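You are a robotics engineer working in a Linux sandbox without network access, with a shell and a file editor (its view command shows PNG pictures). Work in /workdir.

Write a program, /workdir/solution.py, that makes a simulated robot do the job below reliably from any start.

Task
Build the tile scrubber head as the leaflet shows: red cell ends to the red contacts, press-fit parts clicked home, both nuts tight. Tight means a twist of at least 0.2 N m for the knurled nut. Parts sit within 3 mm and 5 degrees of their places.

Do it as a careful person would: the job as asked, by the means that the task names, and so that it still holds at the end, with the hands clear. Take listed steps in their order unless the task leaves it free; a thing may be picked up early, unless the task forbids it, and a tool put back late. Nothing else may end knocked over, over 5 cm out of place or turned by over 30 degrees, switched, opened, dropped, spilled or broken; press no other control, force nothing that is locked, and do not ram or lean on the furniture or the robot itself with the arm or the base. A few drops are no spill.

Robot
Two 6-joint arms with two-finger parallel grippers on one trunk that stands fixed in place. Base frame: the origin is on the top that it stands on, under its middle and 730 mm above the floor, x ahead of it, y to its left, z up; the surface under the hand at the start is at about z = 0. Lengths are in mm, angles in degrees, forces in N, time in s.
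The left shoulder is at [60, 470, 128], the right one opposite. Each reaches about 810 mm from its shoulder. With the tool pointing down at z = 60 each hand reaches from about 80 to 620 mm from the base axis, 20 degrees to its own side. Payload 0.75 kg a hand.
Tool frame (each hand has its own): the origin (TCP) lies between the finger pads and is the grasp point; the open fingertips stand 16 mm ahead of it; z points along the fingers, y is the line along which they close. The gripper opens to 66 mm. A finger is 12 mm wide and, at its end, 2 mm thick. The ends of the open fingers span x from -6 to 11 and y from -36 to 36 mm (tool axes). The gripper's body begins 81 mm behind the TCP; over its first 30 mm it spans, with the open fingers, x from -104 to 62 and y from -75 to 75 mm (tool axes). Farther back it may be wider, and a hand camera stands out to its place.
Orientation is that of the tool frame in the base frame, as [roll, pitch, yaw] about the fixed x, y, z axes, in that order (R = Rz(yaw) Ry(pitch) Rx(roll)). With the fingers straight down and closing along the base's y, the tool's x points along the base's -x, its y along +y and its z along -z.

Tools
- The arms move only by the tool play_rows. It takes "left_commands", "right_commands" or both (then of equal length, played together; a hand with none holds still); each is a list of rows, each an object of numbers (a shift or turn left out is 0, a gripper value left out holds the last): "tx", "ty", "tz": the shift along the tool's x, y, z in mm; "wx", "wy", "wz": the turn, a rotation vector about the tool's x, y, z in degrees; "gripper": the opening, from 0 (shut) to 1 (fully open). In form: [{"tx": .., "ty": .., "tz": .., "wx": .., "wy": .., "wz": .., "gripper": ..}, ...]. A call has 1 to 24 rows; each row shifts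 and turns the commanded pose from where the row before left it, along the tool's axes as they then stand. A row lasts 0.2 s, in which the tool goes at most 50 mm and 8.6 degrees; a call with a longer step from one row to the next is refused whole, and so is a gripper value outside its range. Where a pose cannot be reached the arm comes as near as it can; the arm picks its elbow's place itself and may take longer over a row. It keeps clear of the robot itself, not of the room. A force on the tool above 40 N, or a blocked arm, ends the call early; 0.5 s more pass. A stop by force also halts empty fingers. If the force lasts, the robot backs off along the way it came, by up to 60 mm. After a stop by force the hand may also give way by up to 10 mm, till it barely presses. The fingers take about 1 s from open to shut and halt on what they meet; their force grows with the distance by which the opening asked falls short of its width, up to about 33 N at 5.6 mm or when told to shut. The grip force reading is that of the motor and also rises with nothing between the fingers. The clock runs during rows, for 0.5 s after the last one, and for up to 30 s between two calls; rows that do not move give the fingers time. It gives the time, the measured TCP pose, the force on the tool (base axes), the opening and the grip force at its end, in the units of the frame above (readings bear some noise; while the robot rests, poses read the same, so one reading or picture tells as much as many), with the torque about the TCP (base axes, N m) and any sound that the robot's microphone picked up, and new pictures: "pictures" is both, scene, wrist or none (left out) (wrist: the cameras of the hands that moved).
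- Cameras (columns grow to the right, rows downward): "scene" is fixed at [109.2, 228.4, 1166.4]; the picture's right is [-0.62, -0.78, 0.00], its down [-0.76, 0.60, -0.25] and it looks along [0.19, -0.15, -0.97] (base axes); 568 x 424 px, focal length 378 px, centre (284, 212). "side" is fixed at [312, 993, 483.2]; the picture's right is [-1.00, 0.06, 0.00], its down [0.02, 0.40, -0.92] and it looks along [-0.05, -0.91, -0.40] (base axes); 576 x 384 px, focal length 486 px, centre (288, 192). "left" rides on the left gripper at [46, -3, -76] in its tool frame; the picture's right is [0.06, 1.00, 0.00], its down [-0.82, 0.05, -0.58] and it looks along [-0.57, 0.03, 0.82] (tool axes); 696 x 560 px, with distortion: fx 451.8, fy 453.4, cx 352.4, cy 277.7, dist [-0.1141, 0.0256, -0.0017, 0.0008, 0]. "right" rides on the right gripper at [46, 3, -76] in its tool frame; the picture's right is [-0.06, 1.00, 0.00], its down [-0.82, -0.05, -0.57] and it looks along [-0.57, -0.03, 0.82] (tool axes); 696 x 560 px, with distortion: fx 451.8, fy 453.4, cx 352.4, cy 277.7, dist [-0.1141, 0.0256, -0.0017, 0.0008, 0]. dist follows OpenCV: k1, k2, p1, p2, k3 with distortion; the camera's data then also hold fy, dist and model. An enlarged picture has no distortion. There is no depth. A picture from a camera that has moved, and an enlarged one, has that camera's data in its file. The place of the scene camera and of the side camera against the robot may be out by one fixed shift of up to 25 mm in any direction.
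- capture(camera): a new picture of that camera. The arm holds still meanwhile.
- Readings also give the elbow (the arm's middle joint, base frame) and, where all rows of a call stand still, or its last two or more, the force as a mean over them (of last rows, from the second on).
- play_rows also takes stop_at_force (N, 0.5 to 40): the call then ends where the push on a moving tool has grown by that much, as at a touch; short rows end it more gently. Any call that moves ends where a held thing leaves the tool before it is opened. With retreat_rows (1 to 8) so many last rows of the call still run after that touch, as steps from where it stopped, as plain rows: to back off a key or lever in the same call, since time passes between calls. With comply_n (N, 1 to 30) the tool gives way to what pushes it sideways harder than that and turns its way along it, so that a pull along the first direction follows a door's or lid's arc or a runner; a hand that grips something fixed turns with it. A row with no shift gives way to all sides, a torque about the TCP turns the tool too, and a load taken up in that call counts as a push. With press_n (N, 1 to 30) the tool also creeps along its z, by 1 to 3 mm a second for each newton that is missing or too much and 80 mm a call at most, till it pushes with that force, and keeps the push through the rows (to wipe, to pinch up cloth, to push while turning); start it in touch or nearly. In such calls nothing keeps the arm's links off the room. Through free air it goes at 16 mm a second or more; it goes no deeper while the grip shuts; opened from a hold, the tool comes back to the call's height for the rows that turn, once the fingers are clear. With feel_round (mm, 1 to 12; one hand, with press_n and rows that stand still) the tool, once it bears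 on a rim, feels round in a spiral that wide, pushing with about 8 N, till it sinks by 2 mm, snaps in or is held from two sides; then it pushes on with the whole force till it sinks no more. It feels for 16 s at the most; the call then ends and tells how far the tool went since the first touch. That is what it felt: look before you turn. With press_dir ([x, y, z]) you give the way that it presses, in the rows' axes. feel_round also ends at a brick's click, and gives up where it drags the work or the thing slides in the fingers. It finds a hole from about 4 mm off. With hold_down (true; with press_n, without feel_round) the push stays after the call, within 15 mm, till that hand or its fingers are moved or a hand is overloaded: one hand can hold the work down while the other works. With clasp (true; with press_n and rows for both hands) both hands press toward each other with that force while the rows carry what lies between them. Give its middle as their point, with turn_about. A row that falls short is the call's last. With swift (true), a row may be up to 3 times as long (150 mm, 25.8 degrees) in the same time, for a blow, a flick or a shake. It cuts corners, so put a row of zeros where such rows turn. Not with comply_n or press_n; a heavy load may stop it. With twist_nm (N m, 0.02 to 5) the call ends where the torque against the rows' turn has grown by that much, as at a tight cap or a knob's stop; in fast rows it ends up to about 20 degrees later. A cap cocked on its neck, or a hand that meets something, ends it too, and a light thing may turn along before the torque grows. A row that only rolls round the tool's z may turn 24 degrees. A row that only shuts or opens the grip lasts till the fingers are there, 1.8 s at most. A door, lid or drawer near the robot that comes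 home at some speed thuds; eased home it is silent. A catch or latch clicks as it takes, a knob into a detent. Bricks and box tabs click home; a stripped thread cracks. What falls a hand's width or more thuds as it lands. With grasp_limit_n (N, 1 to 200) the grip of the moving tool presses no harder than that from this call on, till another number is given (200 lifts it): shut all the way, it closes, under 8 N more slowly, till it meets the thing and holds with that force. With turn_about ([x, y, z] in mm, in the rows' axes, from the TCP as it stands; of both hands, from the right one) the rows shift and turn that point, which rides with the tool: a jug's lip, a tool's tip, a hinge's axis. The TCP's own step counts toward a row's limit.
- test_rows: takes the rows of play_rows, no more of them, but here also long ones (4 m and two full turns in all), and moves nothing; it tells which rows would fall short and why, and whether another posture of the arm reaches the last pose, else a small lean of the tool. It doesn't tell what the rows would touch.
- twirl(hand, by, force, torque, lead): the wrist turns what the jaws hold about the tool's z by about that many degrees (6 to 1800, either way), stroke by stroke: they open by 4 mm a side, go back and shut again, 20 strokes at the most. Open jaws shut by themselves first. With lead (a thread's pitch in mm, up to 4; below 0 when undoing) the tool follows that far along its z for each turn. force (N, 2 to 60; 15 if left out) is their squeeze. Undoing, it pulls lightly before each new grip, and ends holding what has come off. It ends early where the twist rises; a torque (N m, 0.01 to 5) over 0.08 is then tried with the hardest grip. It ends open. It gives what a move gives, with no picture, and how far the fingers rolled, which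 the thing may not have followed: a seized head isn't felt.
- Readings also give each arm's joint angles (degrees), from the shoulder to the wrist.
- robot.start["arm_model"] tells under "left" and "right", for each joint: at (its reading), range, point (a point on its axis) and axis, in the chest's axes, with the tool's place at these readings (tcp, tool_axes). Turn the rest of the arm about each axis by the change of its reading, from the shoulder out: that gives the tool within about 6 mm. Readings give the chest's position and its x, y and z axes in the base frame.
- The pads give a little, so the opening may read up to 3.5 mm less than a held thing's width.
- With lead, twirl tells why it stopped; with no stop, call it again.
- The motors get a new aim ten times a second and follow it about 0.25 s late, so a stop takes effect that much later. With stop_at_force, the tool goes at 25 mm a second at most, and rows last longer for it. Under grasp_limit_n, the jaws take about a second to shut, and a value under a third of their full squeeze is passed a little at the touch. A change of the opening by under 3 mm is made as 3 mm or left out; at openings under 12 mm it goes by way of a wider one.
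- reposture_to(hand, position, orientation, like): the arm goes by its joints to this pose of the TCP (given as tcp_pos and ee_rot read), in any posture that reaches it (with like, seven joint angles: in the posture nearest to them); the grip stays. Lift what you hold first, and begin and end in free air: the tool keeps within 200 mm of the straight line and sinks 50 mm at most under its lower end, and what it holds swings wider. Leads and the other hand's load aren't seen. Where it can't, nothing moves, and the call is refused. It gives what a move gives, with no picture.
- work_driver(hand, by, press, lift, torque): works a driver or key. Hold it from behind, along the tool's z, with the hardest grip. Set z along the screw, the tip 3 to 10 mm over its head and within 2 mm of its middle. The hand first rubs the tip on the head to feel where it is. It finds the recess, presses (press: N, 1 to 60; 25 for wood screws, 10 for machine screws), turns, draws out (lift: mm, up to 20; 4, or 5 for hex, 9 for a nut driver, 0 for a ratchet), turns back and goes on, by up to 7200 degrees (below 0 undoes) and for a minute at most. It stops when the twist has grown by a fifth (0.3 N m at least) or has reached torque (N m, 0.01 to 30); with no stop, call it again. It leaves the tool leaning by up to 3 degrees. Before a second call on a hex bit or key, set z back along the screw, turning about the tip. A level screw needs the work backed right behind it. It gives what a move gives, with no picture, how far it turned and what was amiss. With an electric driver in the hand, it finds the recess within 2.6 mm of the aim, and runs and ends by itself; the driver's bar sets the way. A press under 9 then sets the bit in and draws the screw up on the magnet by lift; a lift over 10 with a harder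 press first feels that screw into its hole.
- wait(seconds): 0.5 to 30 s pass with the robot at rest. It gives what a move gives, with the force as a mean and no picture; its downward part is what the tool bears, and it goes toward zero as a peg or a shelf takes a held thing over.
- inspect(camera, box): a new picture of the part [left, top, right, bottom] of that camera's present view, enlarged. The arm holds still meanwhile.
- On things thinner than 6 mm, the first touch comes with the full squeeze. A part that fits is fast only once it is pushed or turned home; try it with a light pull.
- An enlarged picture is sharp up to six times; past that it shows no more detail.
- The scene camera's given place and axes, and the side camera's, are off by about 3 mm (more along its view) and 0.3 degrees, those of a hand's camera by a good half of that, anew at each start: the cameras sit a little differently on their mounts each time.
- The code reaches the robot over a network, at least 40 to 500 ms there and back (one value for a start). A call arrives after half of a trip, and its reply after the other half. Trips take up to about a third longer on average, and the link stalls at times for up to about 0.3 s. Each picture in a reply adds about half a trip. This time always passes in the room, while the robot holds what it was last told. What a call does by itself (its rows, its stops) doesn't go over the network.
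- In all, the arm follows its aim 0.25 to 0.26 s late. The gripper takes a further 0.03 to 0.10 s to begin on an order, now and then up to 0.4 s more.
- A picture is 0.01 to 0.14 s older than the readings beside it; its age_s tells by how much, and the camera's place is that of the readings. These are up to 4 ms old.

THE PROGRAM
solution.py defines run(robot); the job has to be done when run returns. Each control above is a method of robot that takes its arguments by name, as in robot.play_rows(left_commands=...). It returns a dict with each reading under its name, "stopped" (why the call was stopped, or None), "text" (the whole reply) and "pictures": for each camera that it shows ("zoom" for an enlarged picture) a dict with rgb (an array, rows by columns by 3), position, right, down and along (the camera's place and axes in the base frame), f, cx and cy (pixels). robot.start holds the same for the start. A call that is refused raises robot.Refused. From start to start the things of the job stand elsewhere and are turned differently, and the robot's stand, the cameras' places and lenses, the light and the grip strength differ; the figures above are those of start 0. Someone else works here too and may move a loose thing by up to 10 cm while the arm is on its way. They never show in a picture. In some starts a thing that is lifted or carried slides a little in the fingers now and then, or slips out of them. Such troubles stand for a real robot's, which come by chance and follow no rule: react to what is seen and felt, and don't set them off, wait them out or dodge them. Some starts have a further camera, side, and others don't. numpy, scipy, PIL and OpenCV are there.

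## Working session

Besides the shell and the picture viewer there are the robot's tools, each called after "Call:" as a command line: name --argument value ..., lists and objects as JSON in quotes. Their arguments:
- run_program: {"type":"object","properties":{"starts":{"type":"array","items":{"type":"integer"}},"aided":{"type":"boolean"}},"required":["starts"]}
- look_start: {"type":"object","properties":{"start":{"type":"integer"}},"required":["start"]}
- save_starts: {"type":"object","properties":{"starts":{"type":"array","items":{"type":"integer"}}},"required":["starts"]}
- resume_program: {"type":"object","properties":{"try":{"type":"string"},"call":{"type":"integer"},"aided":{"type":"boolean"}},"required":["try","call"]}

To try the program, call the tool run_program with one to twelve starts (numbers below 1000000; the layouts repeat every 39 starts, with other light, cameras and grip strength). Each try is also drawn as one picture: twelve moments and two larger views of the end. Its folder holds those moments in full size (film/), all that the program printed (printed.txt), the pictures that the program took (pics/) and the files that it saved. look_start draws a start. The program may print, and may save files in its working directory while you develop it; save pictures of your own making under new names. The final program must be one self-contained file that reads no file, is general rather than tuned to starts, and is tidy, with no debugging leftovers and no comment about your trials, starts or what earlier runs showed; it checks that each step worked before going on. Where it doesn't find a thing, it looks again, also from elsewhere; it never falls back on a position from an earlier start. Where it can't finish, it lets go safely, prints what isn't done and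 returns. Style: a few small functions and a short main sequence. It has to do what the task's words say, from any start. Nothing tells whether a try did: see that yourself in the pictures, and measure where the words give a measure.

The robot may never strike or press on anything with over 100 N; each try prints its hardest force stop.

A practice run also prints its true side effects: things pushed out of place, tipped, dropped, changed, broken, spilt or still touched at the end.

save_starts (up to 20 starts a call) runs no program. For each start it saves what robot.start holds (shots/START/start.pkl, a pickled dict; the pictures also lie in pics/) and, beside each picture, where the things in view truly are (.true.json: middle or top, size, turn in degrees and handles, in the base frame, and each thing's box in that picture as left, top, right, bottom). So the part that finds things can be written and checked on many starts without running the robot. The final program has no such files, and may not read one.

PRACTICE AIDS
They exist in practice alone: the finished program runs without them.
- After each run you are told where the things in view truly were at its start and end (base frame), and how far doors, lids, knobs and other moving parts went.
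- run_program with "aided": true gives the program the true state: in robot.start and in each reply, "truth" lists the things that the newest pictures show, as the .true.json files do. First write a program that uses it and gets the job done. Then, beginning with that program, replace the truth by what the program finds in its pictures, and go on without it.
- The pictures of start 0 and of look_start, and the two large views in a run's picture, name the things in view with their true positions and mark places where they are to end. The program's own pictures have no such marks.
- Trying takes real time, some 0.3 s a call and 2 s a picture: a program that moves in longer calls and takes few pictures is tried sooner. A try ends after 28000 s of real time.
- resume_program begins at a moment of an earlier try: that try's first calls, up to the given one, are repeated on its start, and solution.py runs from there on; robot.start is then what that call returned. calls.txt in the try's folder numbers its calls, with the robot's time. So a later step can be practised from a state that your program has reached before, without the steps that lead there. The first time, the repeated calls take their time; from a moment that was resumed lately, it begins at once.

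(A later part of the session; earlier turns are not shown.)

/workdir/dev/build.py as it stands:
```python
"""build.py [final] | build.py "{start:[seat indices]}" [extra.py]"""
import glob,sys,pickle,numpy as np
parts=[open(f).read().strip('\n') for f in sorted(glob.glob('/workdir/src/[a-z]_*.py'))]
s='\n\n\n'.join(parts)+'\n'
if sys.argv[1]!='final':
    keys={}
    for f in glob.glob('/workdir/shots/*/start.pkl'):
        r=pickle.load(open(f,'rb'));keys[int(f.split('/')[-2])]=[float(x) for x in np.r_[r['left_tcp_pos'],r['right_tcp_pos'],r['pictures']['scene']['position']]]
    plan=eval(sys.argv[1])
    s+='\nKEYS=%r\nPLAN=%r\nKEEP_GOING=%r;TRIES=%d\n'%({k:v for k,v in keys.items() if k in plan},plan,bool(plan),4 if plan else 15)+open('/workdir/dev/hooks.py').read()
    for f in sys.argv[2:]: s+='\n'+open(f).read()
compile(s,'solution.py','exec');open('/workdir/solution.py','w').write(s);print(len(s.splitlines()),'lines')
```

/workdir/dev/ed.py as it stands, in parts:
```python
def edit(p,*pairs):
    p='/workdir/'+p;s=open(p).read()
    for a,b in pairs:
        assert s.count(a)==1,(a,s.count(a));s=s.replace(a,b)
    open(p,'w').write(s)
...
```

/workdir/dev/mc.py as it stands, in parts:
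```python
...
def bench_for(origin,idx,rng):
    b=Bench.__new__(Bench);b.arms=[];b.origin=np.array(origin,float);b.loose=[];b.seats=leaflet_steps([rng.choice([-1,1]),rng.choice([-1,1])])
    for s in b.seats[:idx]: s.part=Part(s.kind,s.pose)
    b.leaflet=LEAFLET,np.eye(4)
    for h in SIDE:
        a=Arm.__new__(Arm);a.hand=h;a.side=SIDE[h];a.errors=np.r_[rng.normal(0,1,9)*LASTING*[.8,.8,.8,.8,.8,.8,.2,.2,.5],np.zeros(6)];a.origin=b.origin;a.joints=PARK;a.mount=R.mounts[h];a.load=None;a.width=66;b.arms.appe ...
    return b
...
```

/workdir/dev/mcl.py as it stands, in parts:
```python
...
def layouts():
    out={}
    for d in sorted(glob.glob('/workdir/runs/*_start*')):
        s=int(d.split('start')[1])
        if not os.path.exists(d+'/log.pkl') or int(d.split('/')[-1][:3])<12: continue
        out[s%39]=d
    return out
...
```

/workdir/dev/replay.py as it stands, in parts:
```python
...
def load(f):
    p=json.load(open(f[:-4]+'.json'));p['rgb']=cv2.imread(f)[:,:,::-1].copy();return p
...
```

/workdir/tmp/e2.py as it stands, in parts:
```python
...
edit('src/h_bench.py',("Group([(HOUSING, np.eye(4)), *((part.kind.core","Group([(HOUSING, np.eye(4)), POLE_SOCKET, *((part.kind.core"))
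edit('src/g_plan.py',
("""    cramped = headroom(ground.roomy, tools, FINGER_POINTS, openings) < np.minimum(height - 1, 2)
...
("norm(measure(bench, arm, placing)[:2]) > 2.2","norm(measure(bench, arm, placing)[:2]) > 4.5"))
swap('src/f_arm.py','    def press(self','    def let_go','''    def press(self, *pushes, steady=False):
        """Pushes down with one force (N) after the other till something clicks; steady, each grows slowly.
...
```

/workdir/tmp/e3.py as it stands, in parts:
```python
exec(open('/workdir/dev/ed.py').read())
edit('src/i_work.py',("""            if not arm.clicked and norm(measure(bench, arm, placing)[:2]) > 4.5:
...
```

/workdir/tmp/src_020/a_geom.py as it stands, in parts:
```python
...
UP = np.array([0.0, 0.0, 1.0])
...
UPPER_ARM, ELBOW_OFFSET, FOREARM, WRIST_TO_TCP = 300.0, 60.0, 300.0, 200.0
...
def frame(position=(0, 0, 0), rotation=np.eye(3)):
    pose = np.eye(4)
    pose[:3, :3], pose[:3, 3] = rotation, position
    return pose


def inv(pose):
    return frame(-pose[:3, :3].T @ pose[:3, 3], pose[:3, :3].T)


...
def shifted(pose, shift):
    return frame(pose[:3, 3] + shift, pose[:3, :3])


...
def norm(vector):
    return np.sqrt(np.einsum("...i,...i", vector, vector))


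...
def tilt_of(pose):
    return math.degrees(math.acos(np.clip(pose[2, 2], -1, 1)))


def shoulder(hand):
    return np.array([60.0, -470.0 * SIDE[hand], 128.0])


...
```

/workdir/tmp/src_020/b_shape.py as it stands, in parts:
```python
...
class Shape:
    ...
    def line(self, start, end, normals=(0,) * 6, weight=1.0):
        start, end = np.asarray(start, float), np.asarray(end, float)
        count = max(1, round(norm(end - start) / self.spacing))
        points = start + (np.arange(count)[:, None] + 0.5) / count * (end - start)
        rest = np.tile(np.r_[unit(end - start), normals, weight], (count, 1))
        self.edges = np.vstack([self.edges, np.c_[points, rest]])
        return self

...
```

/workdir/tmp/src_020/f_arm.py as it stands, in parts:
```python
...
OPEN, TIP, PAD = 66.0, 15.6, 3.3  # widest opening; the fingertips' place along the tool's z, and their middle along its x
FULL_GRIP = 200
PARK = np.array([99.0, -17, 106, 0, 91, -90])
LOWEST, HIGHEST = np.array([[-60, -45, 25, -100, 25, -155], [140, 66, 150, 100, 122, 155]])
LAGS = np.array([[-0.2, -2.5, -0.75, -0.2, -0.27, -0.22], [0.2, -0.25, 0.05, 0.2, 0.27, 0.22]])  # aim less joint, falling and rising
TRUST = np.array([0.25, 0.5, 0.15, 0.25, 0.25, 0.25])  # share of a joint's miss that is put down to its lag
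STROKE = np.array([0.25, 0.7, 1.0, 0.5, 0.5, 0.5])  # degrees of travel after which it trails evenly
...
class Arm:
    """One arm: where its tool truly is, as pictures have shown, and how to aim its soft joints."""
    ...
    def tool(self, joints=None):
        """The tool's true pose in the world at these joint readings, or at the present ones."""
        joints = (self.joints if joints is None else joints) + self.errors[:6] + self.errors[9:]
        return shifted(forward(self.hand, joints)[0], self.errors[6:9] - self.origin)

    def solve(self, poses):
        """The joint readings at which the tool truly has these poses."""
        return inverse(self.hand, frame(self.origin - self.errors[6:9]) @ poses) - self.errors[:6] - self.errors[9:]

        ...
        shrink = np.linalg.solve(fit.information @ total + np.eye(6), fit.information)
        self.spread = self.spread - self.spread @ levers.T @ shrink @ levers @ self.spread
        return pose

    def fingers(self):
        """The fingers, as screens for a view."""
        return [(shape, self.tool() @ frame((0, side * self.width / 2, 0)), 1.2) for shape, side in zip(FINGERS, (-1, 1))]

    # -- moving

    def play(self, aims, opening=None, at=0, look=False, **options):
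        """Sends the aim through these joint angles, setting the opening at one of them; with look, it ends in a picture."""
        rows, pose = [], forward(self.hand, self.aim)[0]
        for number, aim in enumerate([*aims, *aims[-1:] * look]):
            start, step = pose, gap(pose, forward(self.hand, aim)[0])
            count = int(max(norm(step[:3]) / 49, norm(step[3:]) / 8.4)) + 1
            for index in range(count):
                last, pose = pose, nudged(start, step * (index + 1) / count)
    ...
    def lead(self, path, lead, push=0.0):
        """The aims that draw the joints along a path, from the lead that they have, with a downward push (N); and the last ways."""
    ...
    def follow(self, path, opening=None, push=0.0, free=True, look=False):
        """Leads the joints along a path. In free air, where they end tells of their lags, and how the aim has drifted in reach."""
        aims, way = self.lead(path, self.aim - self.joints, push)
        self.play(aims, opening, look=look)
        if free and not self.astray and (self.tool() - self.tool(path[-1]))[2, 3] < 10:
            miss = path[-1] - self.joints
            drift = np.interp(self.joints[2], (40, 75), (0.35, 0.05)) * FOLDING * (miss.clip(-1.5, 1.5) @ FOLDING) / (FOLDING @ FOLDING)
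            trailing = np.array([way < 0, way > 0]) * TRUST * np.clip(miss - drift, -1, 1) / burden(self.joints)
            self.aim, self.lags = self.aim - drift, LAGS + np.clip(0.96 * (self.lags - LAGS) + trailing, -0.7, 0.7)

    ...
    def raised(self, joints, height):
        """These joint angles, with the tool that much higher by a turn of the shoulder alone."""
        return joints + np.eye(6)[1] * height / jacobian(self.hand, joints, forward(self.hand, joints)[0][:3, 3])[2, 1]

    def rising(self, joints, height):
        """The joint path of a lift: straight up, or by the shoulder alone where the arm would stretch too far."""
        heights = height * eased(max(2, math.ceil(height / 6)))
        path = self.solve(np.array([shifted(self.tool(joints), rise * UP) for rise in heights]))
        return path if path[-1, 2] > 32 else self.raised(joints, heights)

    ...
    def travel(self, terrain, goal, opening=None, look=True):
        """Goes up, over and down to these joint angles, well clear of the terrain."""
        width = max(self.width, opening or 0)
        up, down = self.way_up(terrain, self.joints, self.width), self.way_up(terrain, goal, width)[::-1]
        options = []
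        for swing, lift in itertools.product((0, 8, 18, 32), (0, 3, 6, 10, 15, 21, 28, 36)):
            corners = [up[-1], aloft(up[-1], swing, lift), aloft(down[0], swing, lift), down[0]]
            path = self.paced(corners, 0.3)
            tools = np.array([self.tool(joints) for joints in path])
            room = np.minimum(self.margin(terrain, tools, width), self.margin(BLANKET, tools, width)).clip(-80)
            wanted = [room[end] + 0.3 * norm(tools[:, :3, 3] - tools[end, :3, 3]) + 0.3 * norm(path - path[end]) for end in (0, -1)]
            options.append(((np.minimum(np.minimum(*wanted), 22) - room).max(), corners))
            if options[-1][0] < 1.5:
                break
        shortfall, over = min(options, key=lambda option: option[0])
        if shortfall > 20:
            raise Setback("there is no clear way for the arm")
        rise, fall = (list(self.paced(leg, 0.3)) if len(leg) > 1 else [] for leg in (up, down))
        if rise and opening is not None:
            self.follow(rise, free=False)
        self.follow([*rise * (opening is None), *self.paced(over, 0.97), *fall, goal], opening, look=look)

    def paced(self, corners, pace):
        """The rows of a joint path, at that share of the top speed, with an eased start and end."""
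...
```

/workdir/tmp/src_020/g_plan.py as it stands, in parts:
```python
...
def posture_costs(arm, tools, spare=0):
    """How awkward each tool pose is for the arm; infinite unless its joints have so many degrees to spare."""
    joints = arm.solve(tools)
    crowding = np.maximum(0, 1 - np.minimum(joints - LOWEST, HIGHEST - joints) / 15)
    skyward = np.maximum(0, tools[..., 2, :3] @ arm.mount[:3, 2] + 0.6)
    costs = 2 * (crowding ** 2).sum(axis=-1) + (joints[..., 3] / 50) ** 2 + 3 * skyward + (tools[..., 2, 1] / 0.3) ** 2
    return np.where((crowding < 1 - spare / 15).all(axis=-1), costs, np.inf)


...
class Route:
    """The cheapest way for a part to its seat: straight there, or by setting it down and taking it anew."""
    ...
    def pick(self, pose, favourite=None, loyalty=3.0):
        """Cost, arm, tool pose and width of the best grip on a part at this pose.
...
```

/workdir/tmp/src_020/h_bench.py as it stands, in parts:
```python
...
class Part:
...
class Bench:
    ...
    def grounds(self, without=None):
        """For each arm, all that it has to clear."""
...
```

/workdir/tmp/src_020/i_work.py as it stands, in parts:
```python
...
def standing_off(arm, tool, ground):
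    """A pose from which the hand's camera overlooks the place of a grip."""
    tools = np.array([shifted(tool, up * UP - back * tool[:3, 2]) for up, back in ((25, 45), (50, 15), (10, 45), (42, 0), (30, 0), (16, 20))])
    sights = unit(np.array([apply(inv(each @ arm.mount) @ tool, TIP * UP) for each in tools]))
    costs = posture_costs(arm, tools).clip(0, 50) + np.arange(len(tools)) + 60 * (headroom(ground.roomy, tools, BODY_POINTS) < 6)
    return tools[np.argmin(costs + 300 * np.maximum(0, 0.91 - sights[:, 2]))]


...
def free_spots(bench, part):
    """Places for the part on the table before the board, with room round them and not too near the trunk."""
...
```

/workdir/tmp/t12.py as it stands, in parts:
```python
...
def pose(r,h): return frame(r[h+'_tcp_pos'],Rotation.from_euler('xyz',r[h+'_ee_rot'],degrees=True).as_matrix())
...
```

```bash
cd /workdir && cat dev/mcl.py | head -80; cat tmp/t43.py | head -70; cat tmp/t46.py | head -40; cat tmp/t15.py | head -50
```

```text
"""planner Monte Carlo on the real layouts: mcl.py first last [reps]"""
exec(open('/workdir/dev/mc.py').read().split("if sys.argv[0].endswith")[0])
def layouts():
    out={}
    for d in sorted(glob.glob('/workdir/runs/*_start*')):
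        s=int(d.split('start')[1])
        if not os.path.exists(d+'/log.pkl') or int(d.split('/')[-1][:3])<12: continue
        out[s%39]=d
    return out
import os
if sys.argv[0].endswith('mcl.py'):
  Ls=layouts();print('missing',[k for k in range(39) if k not in Ls])
  for k in range(int(sys.argv[1]),int(sys.argv[2])+1):
    if k not in Ls: continue
    L=pickle.load(open(Ls[k]+'/log.pkl','rb'));sc=[s for s in L['scenes'] if 'loose' in s][0];origin=L['events'][0]['origin'];t=time.time()
    for rep in range(int(sys.argv[3]) if len(sys.argv)>3 else 1):
        rng=np.random.default_rng(k+100*rep+int(os.environ.get('SEED',0)));b=bench_for(origin,0,rng);b.loose=[Part(KINDS[n],p.copy()) for n,p in sc['loose']];out=[]
        for i,seat in enumerate(b.seats):
            c=[p for p in b.loose if p.kind is seat.kind]
            if not c: out.append('%d:none'%i);seat.part=Part(seat.kind,seat.pose);continue
            part=min(c,key=lambda p:norm(p.middle-seat.pose[:3,3]));p0=part.middle
            log=trial(b,seat,part,rng,{});ok='SEAT' in log[-1];tilt=max(float(re.match(r'[lr](\d+)',l).group(1)) if re.match(r'[lr](\d+)',l) else 0 for l in log)
            if not ok or len(log)>2 or 'NOPL' in str(log) or tilt>45 or 'vv' in sys.argv: out.append('\n    %s %d %s %s %s'%('' if ok else 'FAIL',i,seat.kind.name,p0.round(),' '.join(log)[:200]))
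            b.loose.remove(part);seat.part=Part(seat.kind,seat.pose)
        print(k,Ls[k].split('/')[-1],len(sc['loose']),'%.0fs'%(time.time()-t),' '.join(out),flush=True)
__name__='x'
exec(open('/workdir/dev/ev.py').read())
def misfit(view,kind,like,pose):
    scale=view.scale_at(pose[:3,3]);inside=view.covered([(kind.rough,pose)])
    depth=cv2.distanceTransform(np.uint8(inside),cv2.DIST_L2,3)/scale;out=cv2.distanceTransform(np.uint8(~inside),cv2.DIST_L2,3)/scale
    return ((like>0)&(out>0.4)&(out<3)).sum()/scale**2,((like<0)&(depth>0.4)&(depth<3)).sum()/scale**2
ims=[]
for name,calls in (('020:40',(42,44,58)),('020:45',(42,44,58)),('020:78',(41,43)),('020:44',(44,46)),('020:42',(45,47)),('020:48',(48,49,57))):
    R=Run(name)
    for c in calls:
        E=[e for e in R.events if e['call']==c and e['tag'] in('hold','seated')]
        if not E: continue
        e=E[0];v=R.view(e);tool=e['tool'];K=KINDS[e['items'][0][0]];P=e['items'][0][1];like=v.likeness(K.colours)
        im=draw(v,[(K.shape,P)],k=3,im=cv2.resize(np.dstack([np.uint8(127+100*like)]*3),None,fx=3,fy=3));m=apply(P,K.middle);ims.append(cv2.resize(crop(v,im,m,1.3*K.radius*v.scale_at(m),3),(300,300)))
        if e['tag']=='seated': print(name,c,'seated',misfit(v,K,like,P));continue
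        pose=e['prior'];pinch=tool@frame((PAD,0,TIP-6));out=[]
        ang=lambda P:math.degrees(math.atan2(*(inv(tool)@P)[[0,2],2]*(1,-1)))
        for a in range(-15,16,3):
            s=pinch@frame(rotation=ry(a))@inv(pinch)@pose
            st=np.linalg.inv(np.kron(np.eye(2),tool[:3,:3])@np.linalg.inv(firmness((3,1,3),(1,0.3,1.5)))@np.kron(np.eye(2),tool[:3,:3]).T)
            f=track(v,K,like,s[None],4,st)
            out.append('%.0f:e%.0f/%.0f/%.0f'%(ang(f.pose),f.evidence,*misfit(v,K,like,f.pose)))
        print(name,c,'prior %.0f got %.0f'%(ang(pose),ang(P)),'%.0f/%.0f |'%misfit(v,K,like,P),' '.join(out))
sheet(ims,5)
__name__='x'
exec(open('/workdir/dev/ev.py').read())
ims=[]
for name,call in (('020:42',95),('020:49',117)):
    R=Run(name);s=[s for s in R.scenes if s['call']==call][0]
    v=View(dict(rgb=cv2.imread(R.dir+'/scene_%d.png'%call)[:,:,::-1].copy(),f=s['f'],cx=s['cx'],cy=s['cy']),s['pose'],board=s['board'])
    print(v.size,s['pose'][:3,3])
    # top view of the table
    X,Y=np.meshgrid(np.arange(400,-500,-1.),np.arange(700,-700,-1.),indexing='ij')
    px=v.pixels(np.dstack([X,Y,0*X+TABLE])).astype(np.float32)
    im=(255*(cv2.remap(v.rgb,px,None,cv2.INTER_LINEAR)[:,:,::-1]/255.)**.7).astype(np.uint8)
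    for x in range(-400,400,100): cv2.line(im,(0,400-x),(40,400-x),(0,0,255));cv2.putText(im,str(x),(44,404-x),0,.6,(0,0,255),2)
    ims.append(im)
sheet(ims,1,size=(1400,900))
__name__='x'
exec(open('/workdir/dev/ev.py').read())
def world(name,call):
    R=Run(name);e=[e for e in R.events if e['tag']=='sight' and e['call']<=call][-1]
    b=Bench.__new__(Bench);b.arms=[];b.origin=e['origin'];b.loose=[Part(KINDS[n],p) for n,p in e['loose']];b.seats=leaflet_steps([-1,-1])
    for s,(n,p) in zip(b.seats,e['fitted']): s.part=Part(KINDS[n],p)
    b.leaflet=LEAFLET,np.eye(4)
    for h in SIDE:
        a=Arm.__new__(Arm);a.hand=h;a.side=SIDE[h];ee=[x for x in R.events if x['hand']==h and x['call']<=call][-1];a.errors=ee['errors'];a.origin=e['origin'];a.joints=ee['joints'];a.mount=R.mounts[h];a.load=None;a.width=66;b.arms.append(a)
    part=Part(KINDS[e['items'][0][0]],e['items'][0][1]);b.loose.append(part)
    return R,e,b,part
if sys.argv[0].endswith('t15.py'):
    R,e,b,part=world('018:28',150);print(part.middle,tilt_of(part.pose),b.origin)
    seat=b.seats[7];route=Route(seat,b.grounds(part),free_spot(b,part));print('spot',route.spot)
    for a in b.arms:
        c,_=route.costs(a,part.pose[None]);c=c[0];print(a.hand,'pickable',np.isfinite(c).sum(),'final',np.isfinite(route.final[a]).sum(),'onward',np.isfinite(route.onward[0][a]).sum(),'of',len(c))
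    print(route.onward[1].round())
```

```bash
cd /workdir && cat > tmp/e1.py <<'EOF'
exec(open('/workdir/dev/ed.py').read())
edit('src/f_arm.py',
('PARK = np.array([99.0, -17, 106, 0, 91, -90])','PARK = np.array([99.0, -15, 104, 0, 91, -90])'),
("TRUST = np.array(","ELBOW_ROOM = 26.0  # how far the right elbow may stand out past its shoulder, for there is a wall\nTRUST = np.array("),
('''    # -- moving
''','''    def wall_room(self, joints):
        """By how many degrees the upper arm may lean farther back before it nears the wall."""
        outward = np.maximum(math.hypot(UPPER_ARM, ELBOW_OFFSET) * np.sin(np.radians(joints[..., 0])) * (self.side > 0), ELBOW_ROOM)
        return joints[..., 1] + np.degrees(math.atan2(ELBOW_OFFSET, UPPER_ARM) + np.arcsin(ELBOW_ROOM / outward))

    def off_wall(self, path):
        """A joint path, with the upper arm set forward where it would near the wall."""
        return path - np.outer(self.wall_room(np.array(path)).clip(max=0), (0, 1, -1, 0, 0, 0))

    # -- moving
'''),
('''        aims, way = self.lead(path, self.aim - self.joints, push)
''','''        path = self.off_wall(path)
        aims, way = self.lead(path, self.aim - self.joints, push)
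'''),
("        return path if path[-1, 2] > 32 else self.raised(joints, heights)","        return self.off_wall(path if path[-1, 2] > 32 else self.raised(joints, heights))"),
("            path = self.paced(corners, 0.3)\n","            path = self.off_wall(self.paced(corners, 0.3))\n"),
)
edit('src/g_plan.py',
('''    crowding = np.maximum(0, 1 - np.minimum(joints - LOWEST, HIGHEST - joints) / 15)
''','''    room = np.minimum(joints - LOWEST, HIGHEST - joints)
    room[..., 1] = np.minimum(room[..., 1], arm.wall_room(joints))
    crowding = np.maximum(0, 1 - room / 15)
'''))
EOF
python3 tmp/e1.py && grep -n "def raised" -A4 src/f_arm.py && cat dev/mc.py | head -70 && cat dev/ed.py
```

```text
266:    def raised(self, joints, height):
267-        """These joint angles, with the tool that much higher by a turn of the shoulder alone."""
268-        return joints + np.eye(6)[1] * height / jacobian(self.hand, joints, forward(self.hand, joints)[0][:3, 3])[2, 1]
269-
270-    def rising(self, joints, height):
"""planner Monte Carlo: mc.py seatidx[,..] n [v]"""
__name__='x'
exec(open('/workdir/dev/ev.py').read())
R=Run('018:25')
def bench_for(origin,idx,rng):
    b=Bench.__new__(Bench);b.arms=[];b.origin=np.array(origin,float);b.loose=[];b.seats=leaflet_steps([rng.choice([-1,1]),rng.choice([-1,1])])
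    for s in b.seats[:idx]: s.part=Part(s.kind,s.pose)
    b.leaflet=LEAFLET,np.eye(4)
    for h in SIDE:
        a=Arm.__new__(Arm);a.hand=h;a.side=SIDE[h];a.errors=np.r_[rng.normal(0,1,9)*LASTING*[.8,.8,.8,.8,.8,.8,.2,.2,.5],np.zeros(6)];a.origin=b.origin;a.joints=PARK;a.mount=R.mounts[h];a.load=None;a.width=66;b.arms.append(a)
    return b
def lay(kind,xy,rot,b):
    p=posed(kind,np.r_[xy,0],rot[None])[0];return shifted(p,(support(kind,p,b.floor())-apply(p,kind.corners)[:,2].min())*UP)
def flat_of(kind,pose,b):
    up=pose[2,:3];best=None
    for rest in kind.rests:
        across=rest[2,:2]*np.sign(rest[2,:2]@up[:2]) if kind.boxy else unit(up[:2])*norm(rest[2,:2]);own=np.r_[across,rest[2,2]]
        if best is None or own@up>best@up: best=own
    return turn(np.degrees(np.cross(pose[:3,:3]@best,UP)))@pose[:3,:3]
def trial(b,seat,part,rng,routes):
    log=[];total=0
    for attempt in range(3):
        route=make_route(b,seat,part,routes)
        for k in range(5):
            cost,arm,tool,width=route.pick(part.pose)
            if not np.isfinite(cost): log.append('NOPICK');return log
            h=squared(part.kind,inv(nudged(tool,rng.normal(0,1,6)*[1,1,1,1.5,1.5,1.5]))@part.pose);arm.hold=shifted(h,(0,squared(part.kind,inv(tool)@part.pose)[1,3]-h[1,3],0));arm.width=width-1
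            try: placing,final=route.place(arm)
            except Setback: log.append('%s%.0f NOPLACE'%(arm.hand[0],180-tilt_of(tool)));break
            log.append('%s%.0f(w%.0f c%.0f)>%s%.0f'%(arm.hand[0],180-tilt_of(tool),width,cost,'SEAT' if final else 'T%.0f/'%tilt_of(placing),180-tilt_of(placing@inv(arm.hold))))
            if final: return log
            part.pose=lay(part.kind,apply(placing,part.kind.middle)[:2]+rng.normal(0,3.5,2),rz(rng.normal(0,4))@flat_of(part.kind,placing,b),b)
    return log
def make_route(b,seat,part,routes):
    spot=free_spots(b,part);key=np.array(spot).tobytes()
    if key not in routes: routes[key]=Route(seat,b.grounds(part),spot)
    routes[key].visits[:]=0
    return routes[key]
if sys.argv[0].endswith('mc.py'):
  for idx in map(int,sys.argv[1].split(',')):
    rng=np.random.default_rng(idx);tally=collections.defaultdict(collections.Counter);t=time.time()
    for origin in [(395,5,17),(395,-45,17),(345,-45,17),(345,5,17)]:
        b=bench_for(origin,idx,rng);seat=b.seats[idx];kind=seat.kind;routes={}
        for n in range(int(sys.argv[2])):
            for ri,rest in enumerate(kind.rests):
                xy=np.array([rng.uniform(-145,145),rng.choice([-1,1])*rng.uniform(150+kind.radius,425)])
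                if rng.random()<.25: xy[1]=np.sign(xy[1])*rng.uniform(475,520)
                elif rng.random()<.3 and kind.radius<30: xy=np.array([rng.choice([-1,1])*rng.uniform(105+kind.radius,155),rng.uniform(-140,140)])
                if norm(xy+origin[:2]-shoulder('left')[:2])<170 or norm(xy+origin[:2]-shoulder('right')[:2])<170 or (xy[0]>130 and xy[1]>300): continue
                part=Part(kind,lay(kind,xy,rz(rng.uniform(0,360))@rest,b));b.loose=[part];p0=part.middle
                log=trial(b,seat,part,rng,routes);ok='SEAT' in log[-1]
                tally[ri][len(log) if ok else 'FAIL']+=1;tally[ri]['np']+=sum('NOPLACE' in l for l in log)
                if 'v' in sys.argv and (not ok or len(log)>3 or 'NOPL' in str(log)) or 'vv' in sys.argv: print(origin[:2],ri,p0.round(),' '.join(log)[:230])
    print(kind.name,{k:dict(v) for k,v in tally.items()},'%.0fs'%(time.time()-t),flush=True)
def edit(p,*pairs):
    p='/workdir/'+p;s=open(p).read()
    for a,b in pairs:
        assert s.count(a)==1,(a,s.count(a));s=s.replace(a,b)
    open(p,'w').write(s)
def swap(p,start,end,new):
    p='/workdir/'+p;s=open(p).read();i=s.index(start);j=s.index(end,i+1) if end else len(s)
    open(p,'w').write(s[:i]+new+s[j:])
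```

```bash
cd /workdir && python3 dev/build.py "{}" >/dev/null; head -12 dev/ev.py | cut -c1-200; (timeout 560 python3 dev/mcl.py 0 11 > tmp/m1.txt 2>&1 &) ; timeout 560 python3 dev/mcl.py 20 38 > tmp/m2.txt 2>&1; cat tmp/m1.txt tmp/m2.txt | grep -E "FAIL|NOPL|^[0-9m]|disc|ring|plate" | cut -c1-170 | head -90
```

```text
exec(open('/workdir/dev/lib.py').read())
import json
KINDS={k.name:k for g in KIN for k in g}
class Run:
    def __init__(s,name):
        s.dir='/workdir/runs/%s_start%s'%tuple(name.split(':'));L=pickle.load(open(s.dir+'/log.pkl','rb'));s.__dict__.update(L)
    def pic(s,call,cam):
        p=dict(s.calls[call-1][2]['pictures'][cam]);k=sum(cam in c[2]['pictures'] for c in s.calls[:call-1])
        f=sorted((int(f.split('/')[-1].split('_')[0]),f) for f in glob.glob('%s/pics/*_%s.png'%(s.dir,cam)) if '/000_' not in f)[k][1];p['rgb']=cv2.imread(f)[:,:,::-1].copy();return p
    def view(s,e):
        scr=[(sh,e['tool']@frame((0,k*e['width']/2,0)),1.2) for sh,k in zip(FINGERS,(-1,1))]
        v=View(s.pic(e['call'],e['hand']),e['tool']@s.mounts[e['hand']] if e['tag']!='sight' else e['pose'],scr,e['board']);return v
missing []
0 020_start78 19 20s 
1 020_start40 19 11s 
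2 020_start80 19 19s 
3 020_start42 19 15s 
4 019_start43 17 30s 
5 020_start44 19 14s 
6 020_start45 19 15s 
7 020_start46 19 10s 
8 020_start47 19 11s 
9 020_start48 19 10s 
10 020_start49 18 13s 12:none
11 020_start50 19 15s 
missing []
20 018_start20 19 17s 
21 019_start60 19 19s 
22 018_start22 18 14s 
23 018_start23 19 13s 
24 018_start24 18 10s 
25 018_start25 18 11s 
26 018_start26 19 16s 
27 018_start27 19 11s 
28 019_start67 19 15s 
29 018_start29 19 11s 
30 018_start30 19 17s 
31 018_start31 19 17s 
32 019_start32 19 11s 
33 019_start33 19 10s 
34 019_start34 19 9s 
35 019_start35 19 17s 
36 019_start36 19 14s 
37 020_start76 19 14s 
38 019_start38 18 16s 
```

```bash
cd /workdir && (timeout 560 python3 dev/mcl.py 12 19 > tmp/m1.txt 2>&1 &) ; cat dev/fake.py | cut -c1-260 | head -60; cat dev/lib.py | head; grep -n "upper arm" runs/020_start78/trace.txt | head -5 | cut -c1-250
```

```text
exec(open('/workdir/dev/lib.py').read());exec(open('/workdir/src/z_main.py').read())
class Fake:
    def __init__(s,start):
        s.start=start;s.T={h:rpose(start,h) for h in SIDE};s.w={h:66. for h in SIDE};s.t=0;s.n=0;s.catch=10;s.snap=0;s.worst=99;s.turned=0
    def reply(s):
        r=dict(stopped=None,text='twist',heard='snap' if s.snap else None,pictures={h:None for h in SIDE},time=s.t);s.n+=1;s.t+=.8
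        for h in SIDE:
            r[h+'_tcp_pos']=s.T[h][:3,3];r[h+'_ee_rot']=Rotation.from_matrix(s.T[h][:3,:3]).as_euler('xyz',degrees=True);r[h+'_gripper_width']=s.w[h]
            r[h+'_contact_force']=r[h+'_mean force']=[0,0,0];r[h+'_moment']=[0,0,.45*(s.turned>2160)]
        return r
    def play_rows(s,**k):
        for h in SIDE:
            assert len(k.get(h+'_commands',[]))<=24
            for r in k.get(h+'_commands',[]):
                t=np.array([r.get(a,0) for a in ('tx','ty','tz')]);w=np.array([r.get(a,0) for a in ('wx','wy','wz')])
                assert norm(t)<=50 and norm(w)<=(8.6 if norm(t) or norm(w[:2]) else 24)
                s.T[h]=s.T[h]@frame(t,turn(w));s.t+=.2
                if s.w[h]<30 and not norm(t): s.turned+=w[2]
                if 'gripper' in r: s.w[h]=66*r['gripper'] or s.catch
                q=inverse(h,s.T[h]);e=forward(h,q)
                if norm(gap(e[0],s.T[h]))>.01 or (q<LOWEST-8).any() or (q>HIGHEST+6).any(): print('   RANGE',h,q)
                if e[1][2][1]-B.origin[1]<-560 if B.origin is not None else 0: print('   ELBOW',e[1][2])
        return s.reply()
    def reposture_to(s,hand,position,orientation,like): s.T[hand]=frame(position,Rotation.from_euler('xyz',orientation,degrees=True).as_matrix());return s.reply()
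    def twirl(s,**k): return s.reply()
LAGS=LAGS*0;SPRING=SPRING*1e3
KINDS={k.name:k for g in KIN for k in g}
def survey(b):
    b.use(None)
    d=pickle.load(open(f'/workdir/tmp/survey{S}.pkl','rb'));b.origin=d[-1];b.leaflet=LEAFLET,d.pop(0)
    for a in b.arms: a.origin=b.origin
    if not b.seats: b.loose=[Part(KINDS[n],p) for n,p in d[:-1]];b.seats=leaflet_steps([-1,-1])
class V:
    screens=[]
    def commonest_tone(s,p): return 0
Bench.survey=survey;Bench.hand_view=lambda b,a:(a.picture(),V())[1];Bench.register=lambda b,a,v,w=None:True
Bench.sight=lambda b,a,p,thorough:(a.picture(),True)[1];Bench.spot_parts=lambda *a:None;Bench.find=lambda *a:None;Bench.watch=lambda *a:None
def check_hold(arm,view,doubt,screens=()): return Fit(arm.tool()@arm.hold,1)
def check_way_round(arm,view): pass
def seen_at(b,a,seat,heights):
    a.picture();return Part(seat.kind,shifted(seat.pose,-min(THREAD,b.robot.turned/360)*UP*(seat.kind is NUT)))
_ins=insert
def insert(b,*a): b.robot.turned=0;return _ins(b,*a)
_ph=Arm.press
def press(a,*p,**k):
    if a.clicked: return
    a.dip(1,9,look=False);a.sounds.append('snap')
    if not a.load: print('   tamp',a.hand,'tilt %.0f'%(180-tilt_of(a.tool())),a.joints.round(),apply(a.tool(),(8.5,0,TIP)))
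Arm.press=press
_ap=approach
def approach(b,p,r):
    a,t,w=_ap(b,p,r);b.robot.catch=w-1
    h=inv(p.pose)@t
    print('  pick %s tilt %.0f at %s: %s w%.0f tooltilt %.0f inhand %.0f q'%(p.kind.name,tilt_of(p.pose),p.middle.round(),a.hand,w,180-tilt_of(t),180-tilt_of(h)),a.solve(t).round(),'cost %.1f'%r.pick(p.pose)[0]);return a,t,w
_pl=Route.place
def place(r,a):
    p,f=_pl(r,a);t=p@inv(a.hold);print('     ->','seat' if f else 'stage tilt %.0f'%tilt_of(p),'tooltilt %.0f'%(180-tilt_of(t)),a.solve(t).round(),'t=%.0f cpu %.0f'%(a.robot.t,time.process_time()-T0));return p,f
Route.place=place
_min=min;import inspect
src=inspect.cleandoc('\n'+open('/workdir/src/f_arm.py').read().split('    def travel(')[1].split('    def paced')[0].join(['    def travel(',''])).replace("    if shortfall > 20:","    if shortfall > 1.5 or len(options)>24: print('   SHORTFALL %.0f opts %d'%(s
import glob,pickle,sys,time
for f in sorted(glob.glob('/workdir/src/[a-y]_*.py')): exec(compile(open(f).read(),f,'exec'))
np.set_printoptions(precision=2,suppress=True,linewidth=200)
def rpose(r,h): return frame(r[h+'_tcp_pos'],Rotation.from_euler('xyz',r[h+'_ee_rot'],degrees=True).as_matrix())
def draw(view,items,k=1,gamma=.65,im=None):
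    if im is None: im=(255*(view.rgb[:,:,::-1]/255.)**gamma).astype(np.uint8); im=cv2.resize(im,None,fx=k,fy=k,interpolation=cv2.INTER_CUBIC)
    for it in items:
        shape,pose=it[:2];col=it[2] if len(it)>2 else (255,0,255)
        _,e=view.visible_edges(shape,pose)
        for p in view.pixels(apply(pose,e[:,:3])): cv2.circle(im,tuple(((p+.5)*k*16-8).astype(int)),14,col,-1,cv2.LINE_AA,4)
734: 494 1146.3 STOPPED stopped in row 20 (right hand): the arm was blocked (upper arm on something outside); the 
735: 494 1146.3 SETBACK in approach stopped in row 20 (right hand): the arm was blocked (upper arm on something outside); the 
736: 495 1149.0 STOPPED stopped in row 9 (right hand): the arm was blocked (upper arm on something outside); the c
737: 495 1149.0 SETBACK in let_go stopped in row 9 (right hand): the arm was blocked (upper arm on something outside); the c
738: 496 1152.2 STOPPED stopped in row 12 (right hand): the arm was blocked (upper arm on something outside); the 
```

```bash
cd /workdir && cat > tmp/t50.py <<'EOF'
exec(open('/workdir/dev/mcl.py').read().split("if sys.argv[0].endswith('mcl.py')")[0])
exec(open('/workdir/src/z_main.py').read())
Ls=layouts()
swing=lambda q:-(300*np.sin(np.radians(q[...,1]))+60*np.cos(np.radians(q[...,1])))*np.sin(np.radians(q[...,0]))
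paths=[]
def follow(a,path,*x,**k):
    raw=np.array(path);path=a.off_wall(path);paths.append((raw,path));a.joints=path[-1]
Arm.follow=follow
for k in map(int,sys.argv[1:]):
    L=pickle.load(open(Ls[k]+'/log.pkl','rb'));sc=[s for s in L['scenes'] if 'loose' in s][0];origin=L['events'][0]['origin']
    rng=np.random.default_rng(k);b=bench_for(origin,0,rng);b.loose=[Part(KINDS[n],p.copy()) for n,p in sc['loose']]
    for i,seat in enumerate(b.seats):
        c=[p for p in b.loose if p.kind is seat.kind]
        if not c: continue
        part=min(c,key=lambda p:norm(p.middle-seat.pose[:3,3]))
        if norm((part.middle+origin-shoulder('right'))[:2])<290:
            route=Route(seat,b.grounds(part),free_spots(b,part));cost,arm,tool,width=route.pick(part.pose)
            g=b.grounds()[arm];paths.clear();arm.load=None;arm.joints=PARK
            arm.travel(g.roomy,arm.solve(standing_off(arm,tool,g)),OPEN);arm.travel(g.roomy,arm.solve(shifted(tool,20*UP)),OPEN);arm.follow(arm.line(tool,8))
            arm.load,arm.hold=part,inv(tool)@part.pose;b.loose.remove(part);arm.follow(arm.rising(arm.joints,24))
            arm.travel(b.grounds()[arm].roomy,arm.raised(arm.solve(shifted(seat.pose,seat.depth*UP)@inv(arm.hold)),12)) if 0 else arm.travel(b.grounds()[arm].roomy,arm.solve(frame((0,0,200),tool[:3,:3])))
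            print(k,seat.kind.name,(part.middle+origin).round(),arm.hand,'cost %.1f tilt %.0f'%(cost,180-tilt_of(tool)),arm.solve(tool).round(),' '.join('%.0f/%.0f'%(swing(r).max(),swing(p).max()) for r,p in paths));arm.load=None
        else: b.loose.remove(part)
        seat.part=Part(seat.kind,seat.pose)
EOF
timeout 500 python3 tmp/t50.py $(seq 0 38) 2>&1 | cut -c1-200 | head -60; cat tmp/m1.txt | cut -c1-170
```

```text
0 driving disc [ 241. -376.   24.] right cost 4.6 tilt 7 [ 31. -11. 143.  -3.  59.  20.] 25/25 17/17 5/5 7/7 3/3
1 knurled nut [ 248. -256.   24.] right cost 1.0 tilt 15 [ 48.   9. 119.   2.  68.   2.] 17/17 -60/-60 -70/-70 -67/-67 -56/-56
1 driving disc [ 241. -446.   25.] right cost 1.2 tilt 7 [  9. -15. 145.  -1.  58.  -7.] 31/26 8/8 5/5 6/6 5/5
2 knurled nut [ 228. -309.   13.] right cost 18.5 tilt 9 [ 49.  -3. 138.  -6.  51.  53.] 19/19 -3/-3 -22/-22 -18/-18 -25/-25
3 knurled nut [ 189. -228.    7.] right cost 2.0 tilt 22 [ 63.  15. 118.   1.  73.  -0.] 16/16 -102/-102 -112/-112 -108/-108 -115/-115
4 driving disc [ 277. -399.   25.] right cost 0.4 tilt 0 [ 17. -11. 140.  -1.  53.  11.] 27/26 11/11 4/4 5/5 3/3
5 driving disc [ 307. -394.   25.] right cost 0.2 tilt 0 [ 18.  -4. 136.  -4.  50.   7.] 19/19 0/0 -8/-8 -6/-6 -9/-9
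6 driving disc [ 241. -377.   25.] right cost 1.1 tilt 8 [ 25. -10. 143.   1.  58.   6.] 24/24 13/13 4/4 6/6 2/2
7 driving disc [ 268. -438.   25.] right cost 0.5 tilt 8 [  9.  -9. 138.   1.  58.  -6.] 20/20 3/3 -0/-0 1/1 -1/-1
8 driving disc [ 221. -372.   23.] right cost 5.1 tilt 8 [ 31. -13. 143.  -5.  59.  17.] 29/26 21/21 13/13 16/16 11/11
9 driving disc [ 269. -372.   25.] right cost 0.5 tilt 8 [ 23.  -7. 136.  -3.  55.  19.] 19/19 4/4 -4/-4 -3/-3 -6/-6
10 driving disc [ 312. -443.   25.] right cost 0.2 tilt 0 [  8.  -6. 137.   0.  52.  10.] 19/19 1/1 -2/-2 -2/-2 -3/-3
12 driving disc [ 296. -411.   25.] right cost 0.4 tilt 0 [ 14.  -9. 140.  -0.  52.  -6.] 22/22 6/6 0/0 1/1 -1/-1
13 driving disc [ 204. -262.   25.] right cost 0.6 tilt 8 [  51.   -3.  134.    6.   52. -132.] 18/18 -9/-9 -27/-27 -23/-23 -3/-3
13 driving disc [ 261. -430.   25.] right cost 0.7 tilt 8 [ 13.  -9. 141.  -2.  54.  -1.] 21/21 5/5 -0/-0 1/1 -1/-1
14 driving disc [ 292. -342.   25.] right cost 0.3 tilt 0 [ 26.  -4. 133.  -7.  51.  28.] 19/19 -1/-1 -12/-12 -10/-10 -14/-14
15 driving disc [ 228. -363.   23.] right cost 5.2 tilt 7 [ 34. -14. 142.  -1.  56.  20.] 30/26 23/23 15/15 18/18 12/12
16 driving disc [ 278. -394.   25.] right cost 0.4 tilt 0 [ 19. -10. 141.  -3.  49.  18.] 25/25 11/11 3/3 4/4 1/1
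17 knurled nut [ 203. -230.    7.] right cost 31.2 tilt 38 [ 72.  23. 111. -18.  81. -15.] 16/16 -153/-153 -156/-156 -152/-152 -158/-158
17 driving disc [ 255. -378.   25.] right cost 0.9 tilt 8 [ 26.  -9. 141.  -3.  55.  10.] 22/22 10/10 0/0 3/3 -1/-1
18 driving disc [ 318. -375.   25.] right cost 0.2 tilt 0 [ 21.  -4. 133.   1.  48.  79.] 19/19 0/0 -9/-9 -7/-7 -11/-11
19 driving disc [ 304. -358.   25.] right cost 0.2 tilt 0 [ 25.  -3. 133.   2.  45.  67.] 19/19 -2/-2 -12/-12 -10/-10 -15/-15
20 driving disc [ 246. -387.   25.] right cost 0.9 tilt 7 [ 21. -11. 142.   6.  59.  21.] 25/25 12/12 4/4 6/6 2/2
21 knurled nut [ 233. -244.   24.] right cost 1.8 tilt 15 [ 55.   7. 122.   1.  63. -11.] 17/17 -60/-60 -71/-71 -68/-68 -75/-75
22 knurled nut [ 248. -359.   24.] right cost 0.7 tilt 8 [ 28.  -8. 136.   1.  53.  19.] 20/20 8/8 -3/-3 -0/-0 -5/-5
23 driving disc [ 293. -358.   25.] right cost 0.2 tilt 0 [ 25.  -5. 135.  -4.  51.  26.] 19/19 1/1 -10/-10 -8/-8 -12/-12
25 motor [ 118. -323.   25.] right cost 2.2 tilt 34 [ 85.   2. 136. -11.  74. -19.] 17/17 -44/-44 -53/-53 -48/-48 -33/-33
25 driving disc [ 213. -354.   25.] right cost 1.4 tilt 15 [ 36.  -7. 138.   2.  62.   2.] 19/19 4/4 -7/-7 -4/-4 -9/-9
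26 driving disc [ 242. -376.   25.] right cost 0.8 tilt 8 [ 25. -11. 139.   3.  60.  23.] 25/25 13/13 4/4 7/7 3/3
27 driving disc [ 288. -384.   25.] right cost 0.3 tilt 0 [ 21.  -7. 140.   0.  49.  11.] 20/20 6/6 -4/-4 -2/-2 -5/-5
28 knurled nut [ 175. -251.   15.] right cost 11.7 tilt 38 [ 93.  -2. 148. -52.  45. 110.] 19/19 8/8 -28/-28 -20/-20 -26/-26
28 driving disc [ 334. -413.   25.] right cost 0.2 tilt 0 [ 10.  -1. 131.   3.  45.  73.] 19/19 -3/-3 -8/-8 -7/-7 -9/-9
29 knurled nut [ 269. -342.   24.] right cost 2.0 tilt 23 [ 35.   9. 124.   2.  71.  -5.] 17/17 -50/-50 -55/-55 -53/-53 -45/-45
30 driving disc [ 278. -378.   25.] right cost 0.5 tilt 0 [ 22. -10. 140.  -0.  48.  21.] 27/26 14/14 3/3 5/5 2/2
31 driving disc [ 257. -385.   25.] right cost 0.7 tilt 8 [ 20. -10. 140.   2.  55.  23.] 22/22 9/9 1/1 3/3 0/0
32 driving disc [ 230. -369.   25.] right cost 5.0 tilt 7 [ 34. -13. 141.  -4.  58.  21.] 28/26 21/21 13/13 15/15 10/10
33 knurled nut [ 176. -211.   16.] right cost 6.9 tilt 41 [ 95.   6. 138. -50.  54. 140.] 19/19 -45/-45 -73/-73 -67/-67 -71/-71
33 driving disc [ 219. -435.   25.] right cost 1.4 tilt 15 [ 14. -10. 143.   3.  62.  -3.] 22/22 7/7 2/2 3/3 1/1
34 driving disc [ 230. -406.   23.] right cost 5.0 tilt 6 [ 18. -16. 147.   4.  57.  19.] 39/26 20/20 13/13 15/15 12/12
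35 driving disc [ 269. -362.   25.] right cost 0.3 tilt 0 [ 27.  -7. 138.   0.  48.  13.] 21/21 9/9 -4/-4 -2/-2 -6/-6
36 driving disc [ 273. -350.   25.] right cost 0.4 tilt 0 [ 29.  -7. 138.   3.  46.  17.] 20/20 8/8 -5/-5 -3/-3 -7/-7
38 driving disc [ 275. -407.   25.] right cost 0.4 tilt 0 [ 16. -11. 141.   1.  49.   3.] 27/26 11/11 3/3 4/4 2/2
missing []
12 014_start12 19 15s 
     0 fuse [135.  25.   7.] r23(w26 c33)>T90/22 r52(w20 c15)>SEAT37 
     2 motor [129. 431.  14.] l15(w28 c21)>T90/14 r60(w28 c13)>SEAT29
13 016_start13 18 14s 
     0 fuse [143. 132.   7.] l15(w20 c25)>T90/12 l52(w20 c15)>SEAT37 7:none
```

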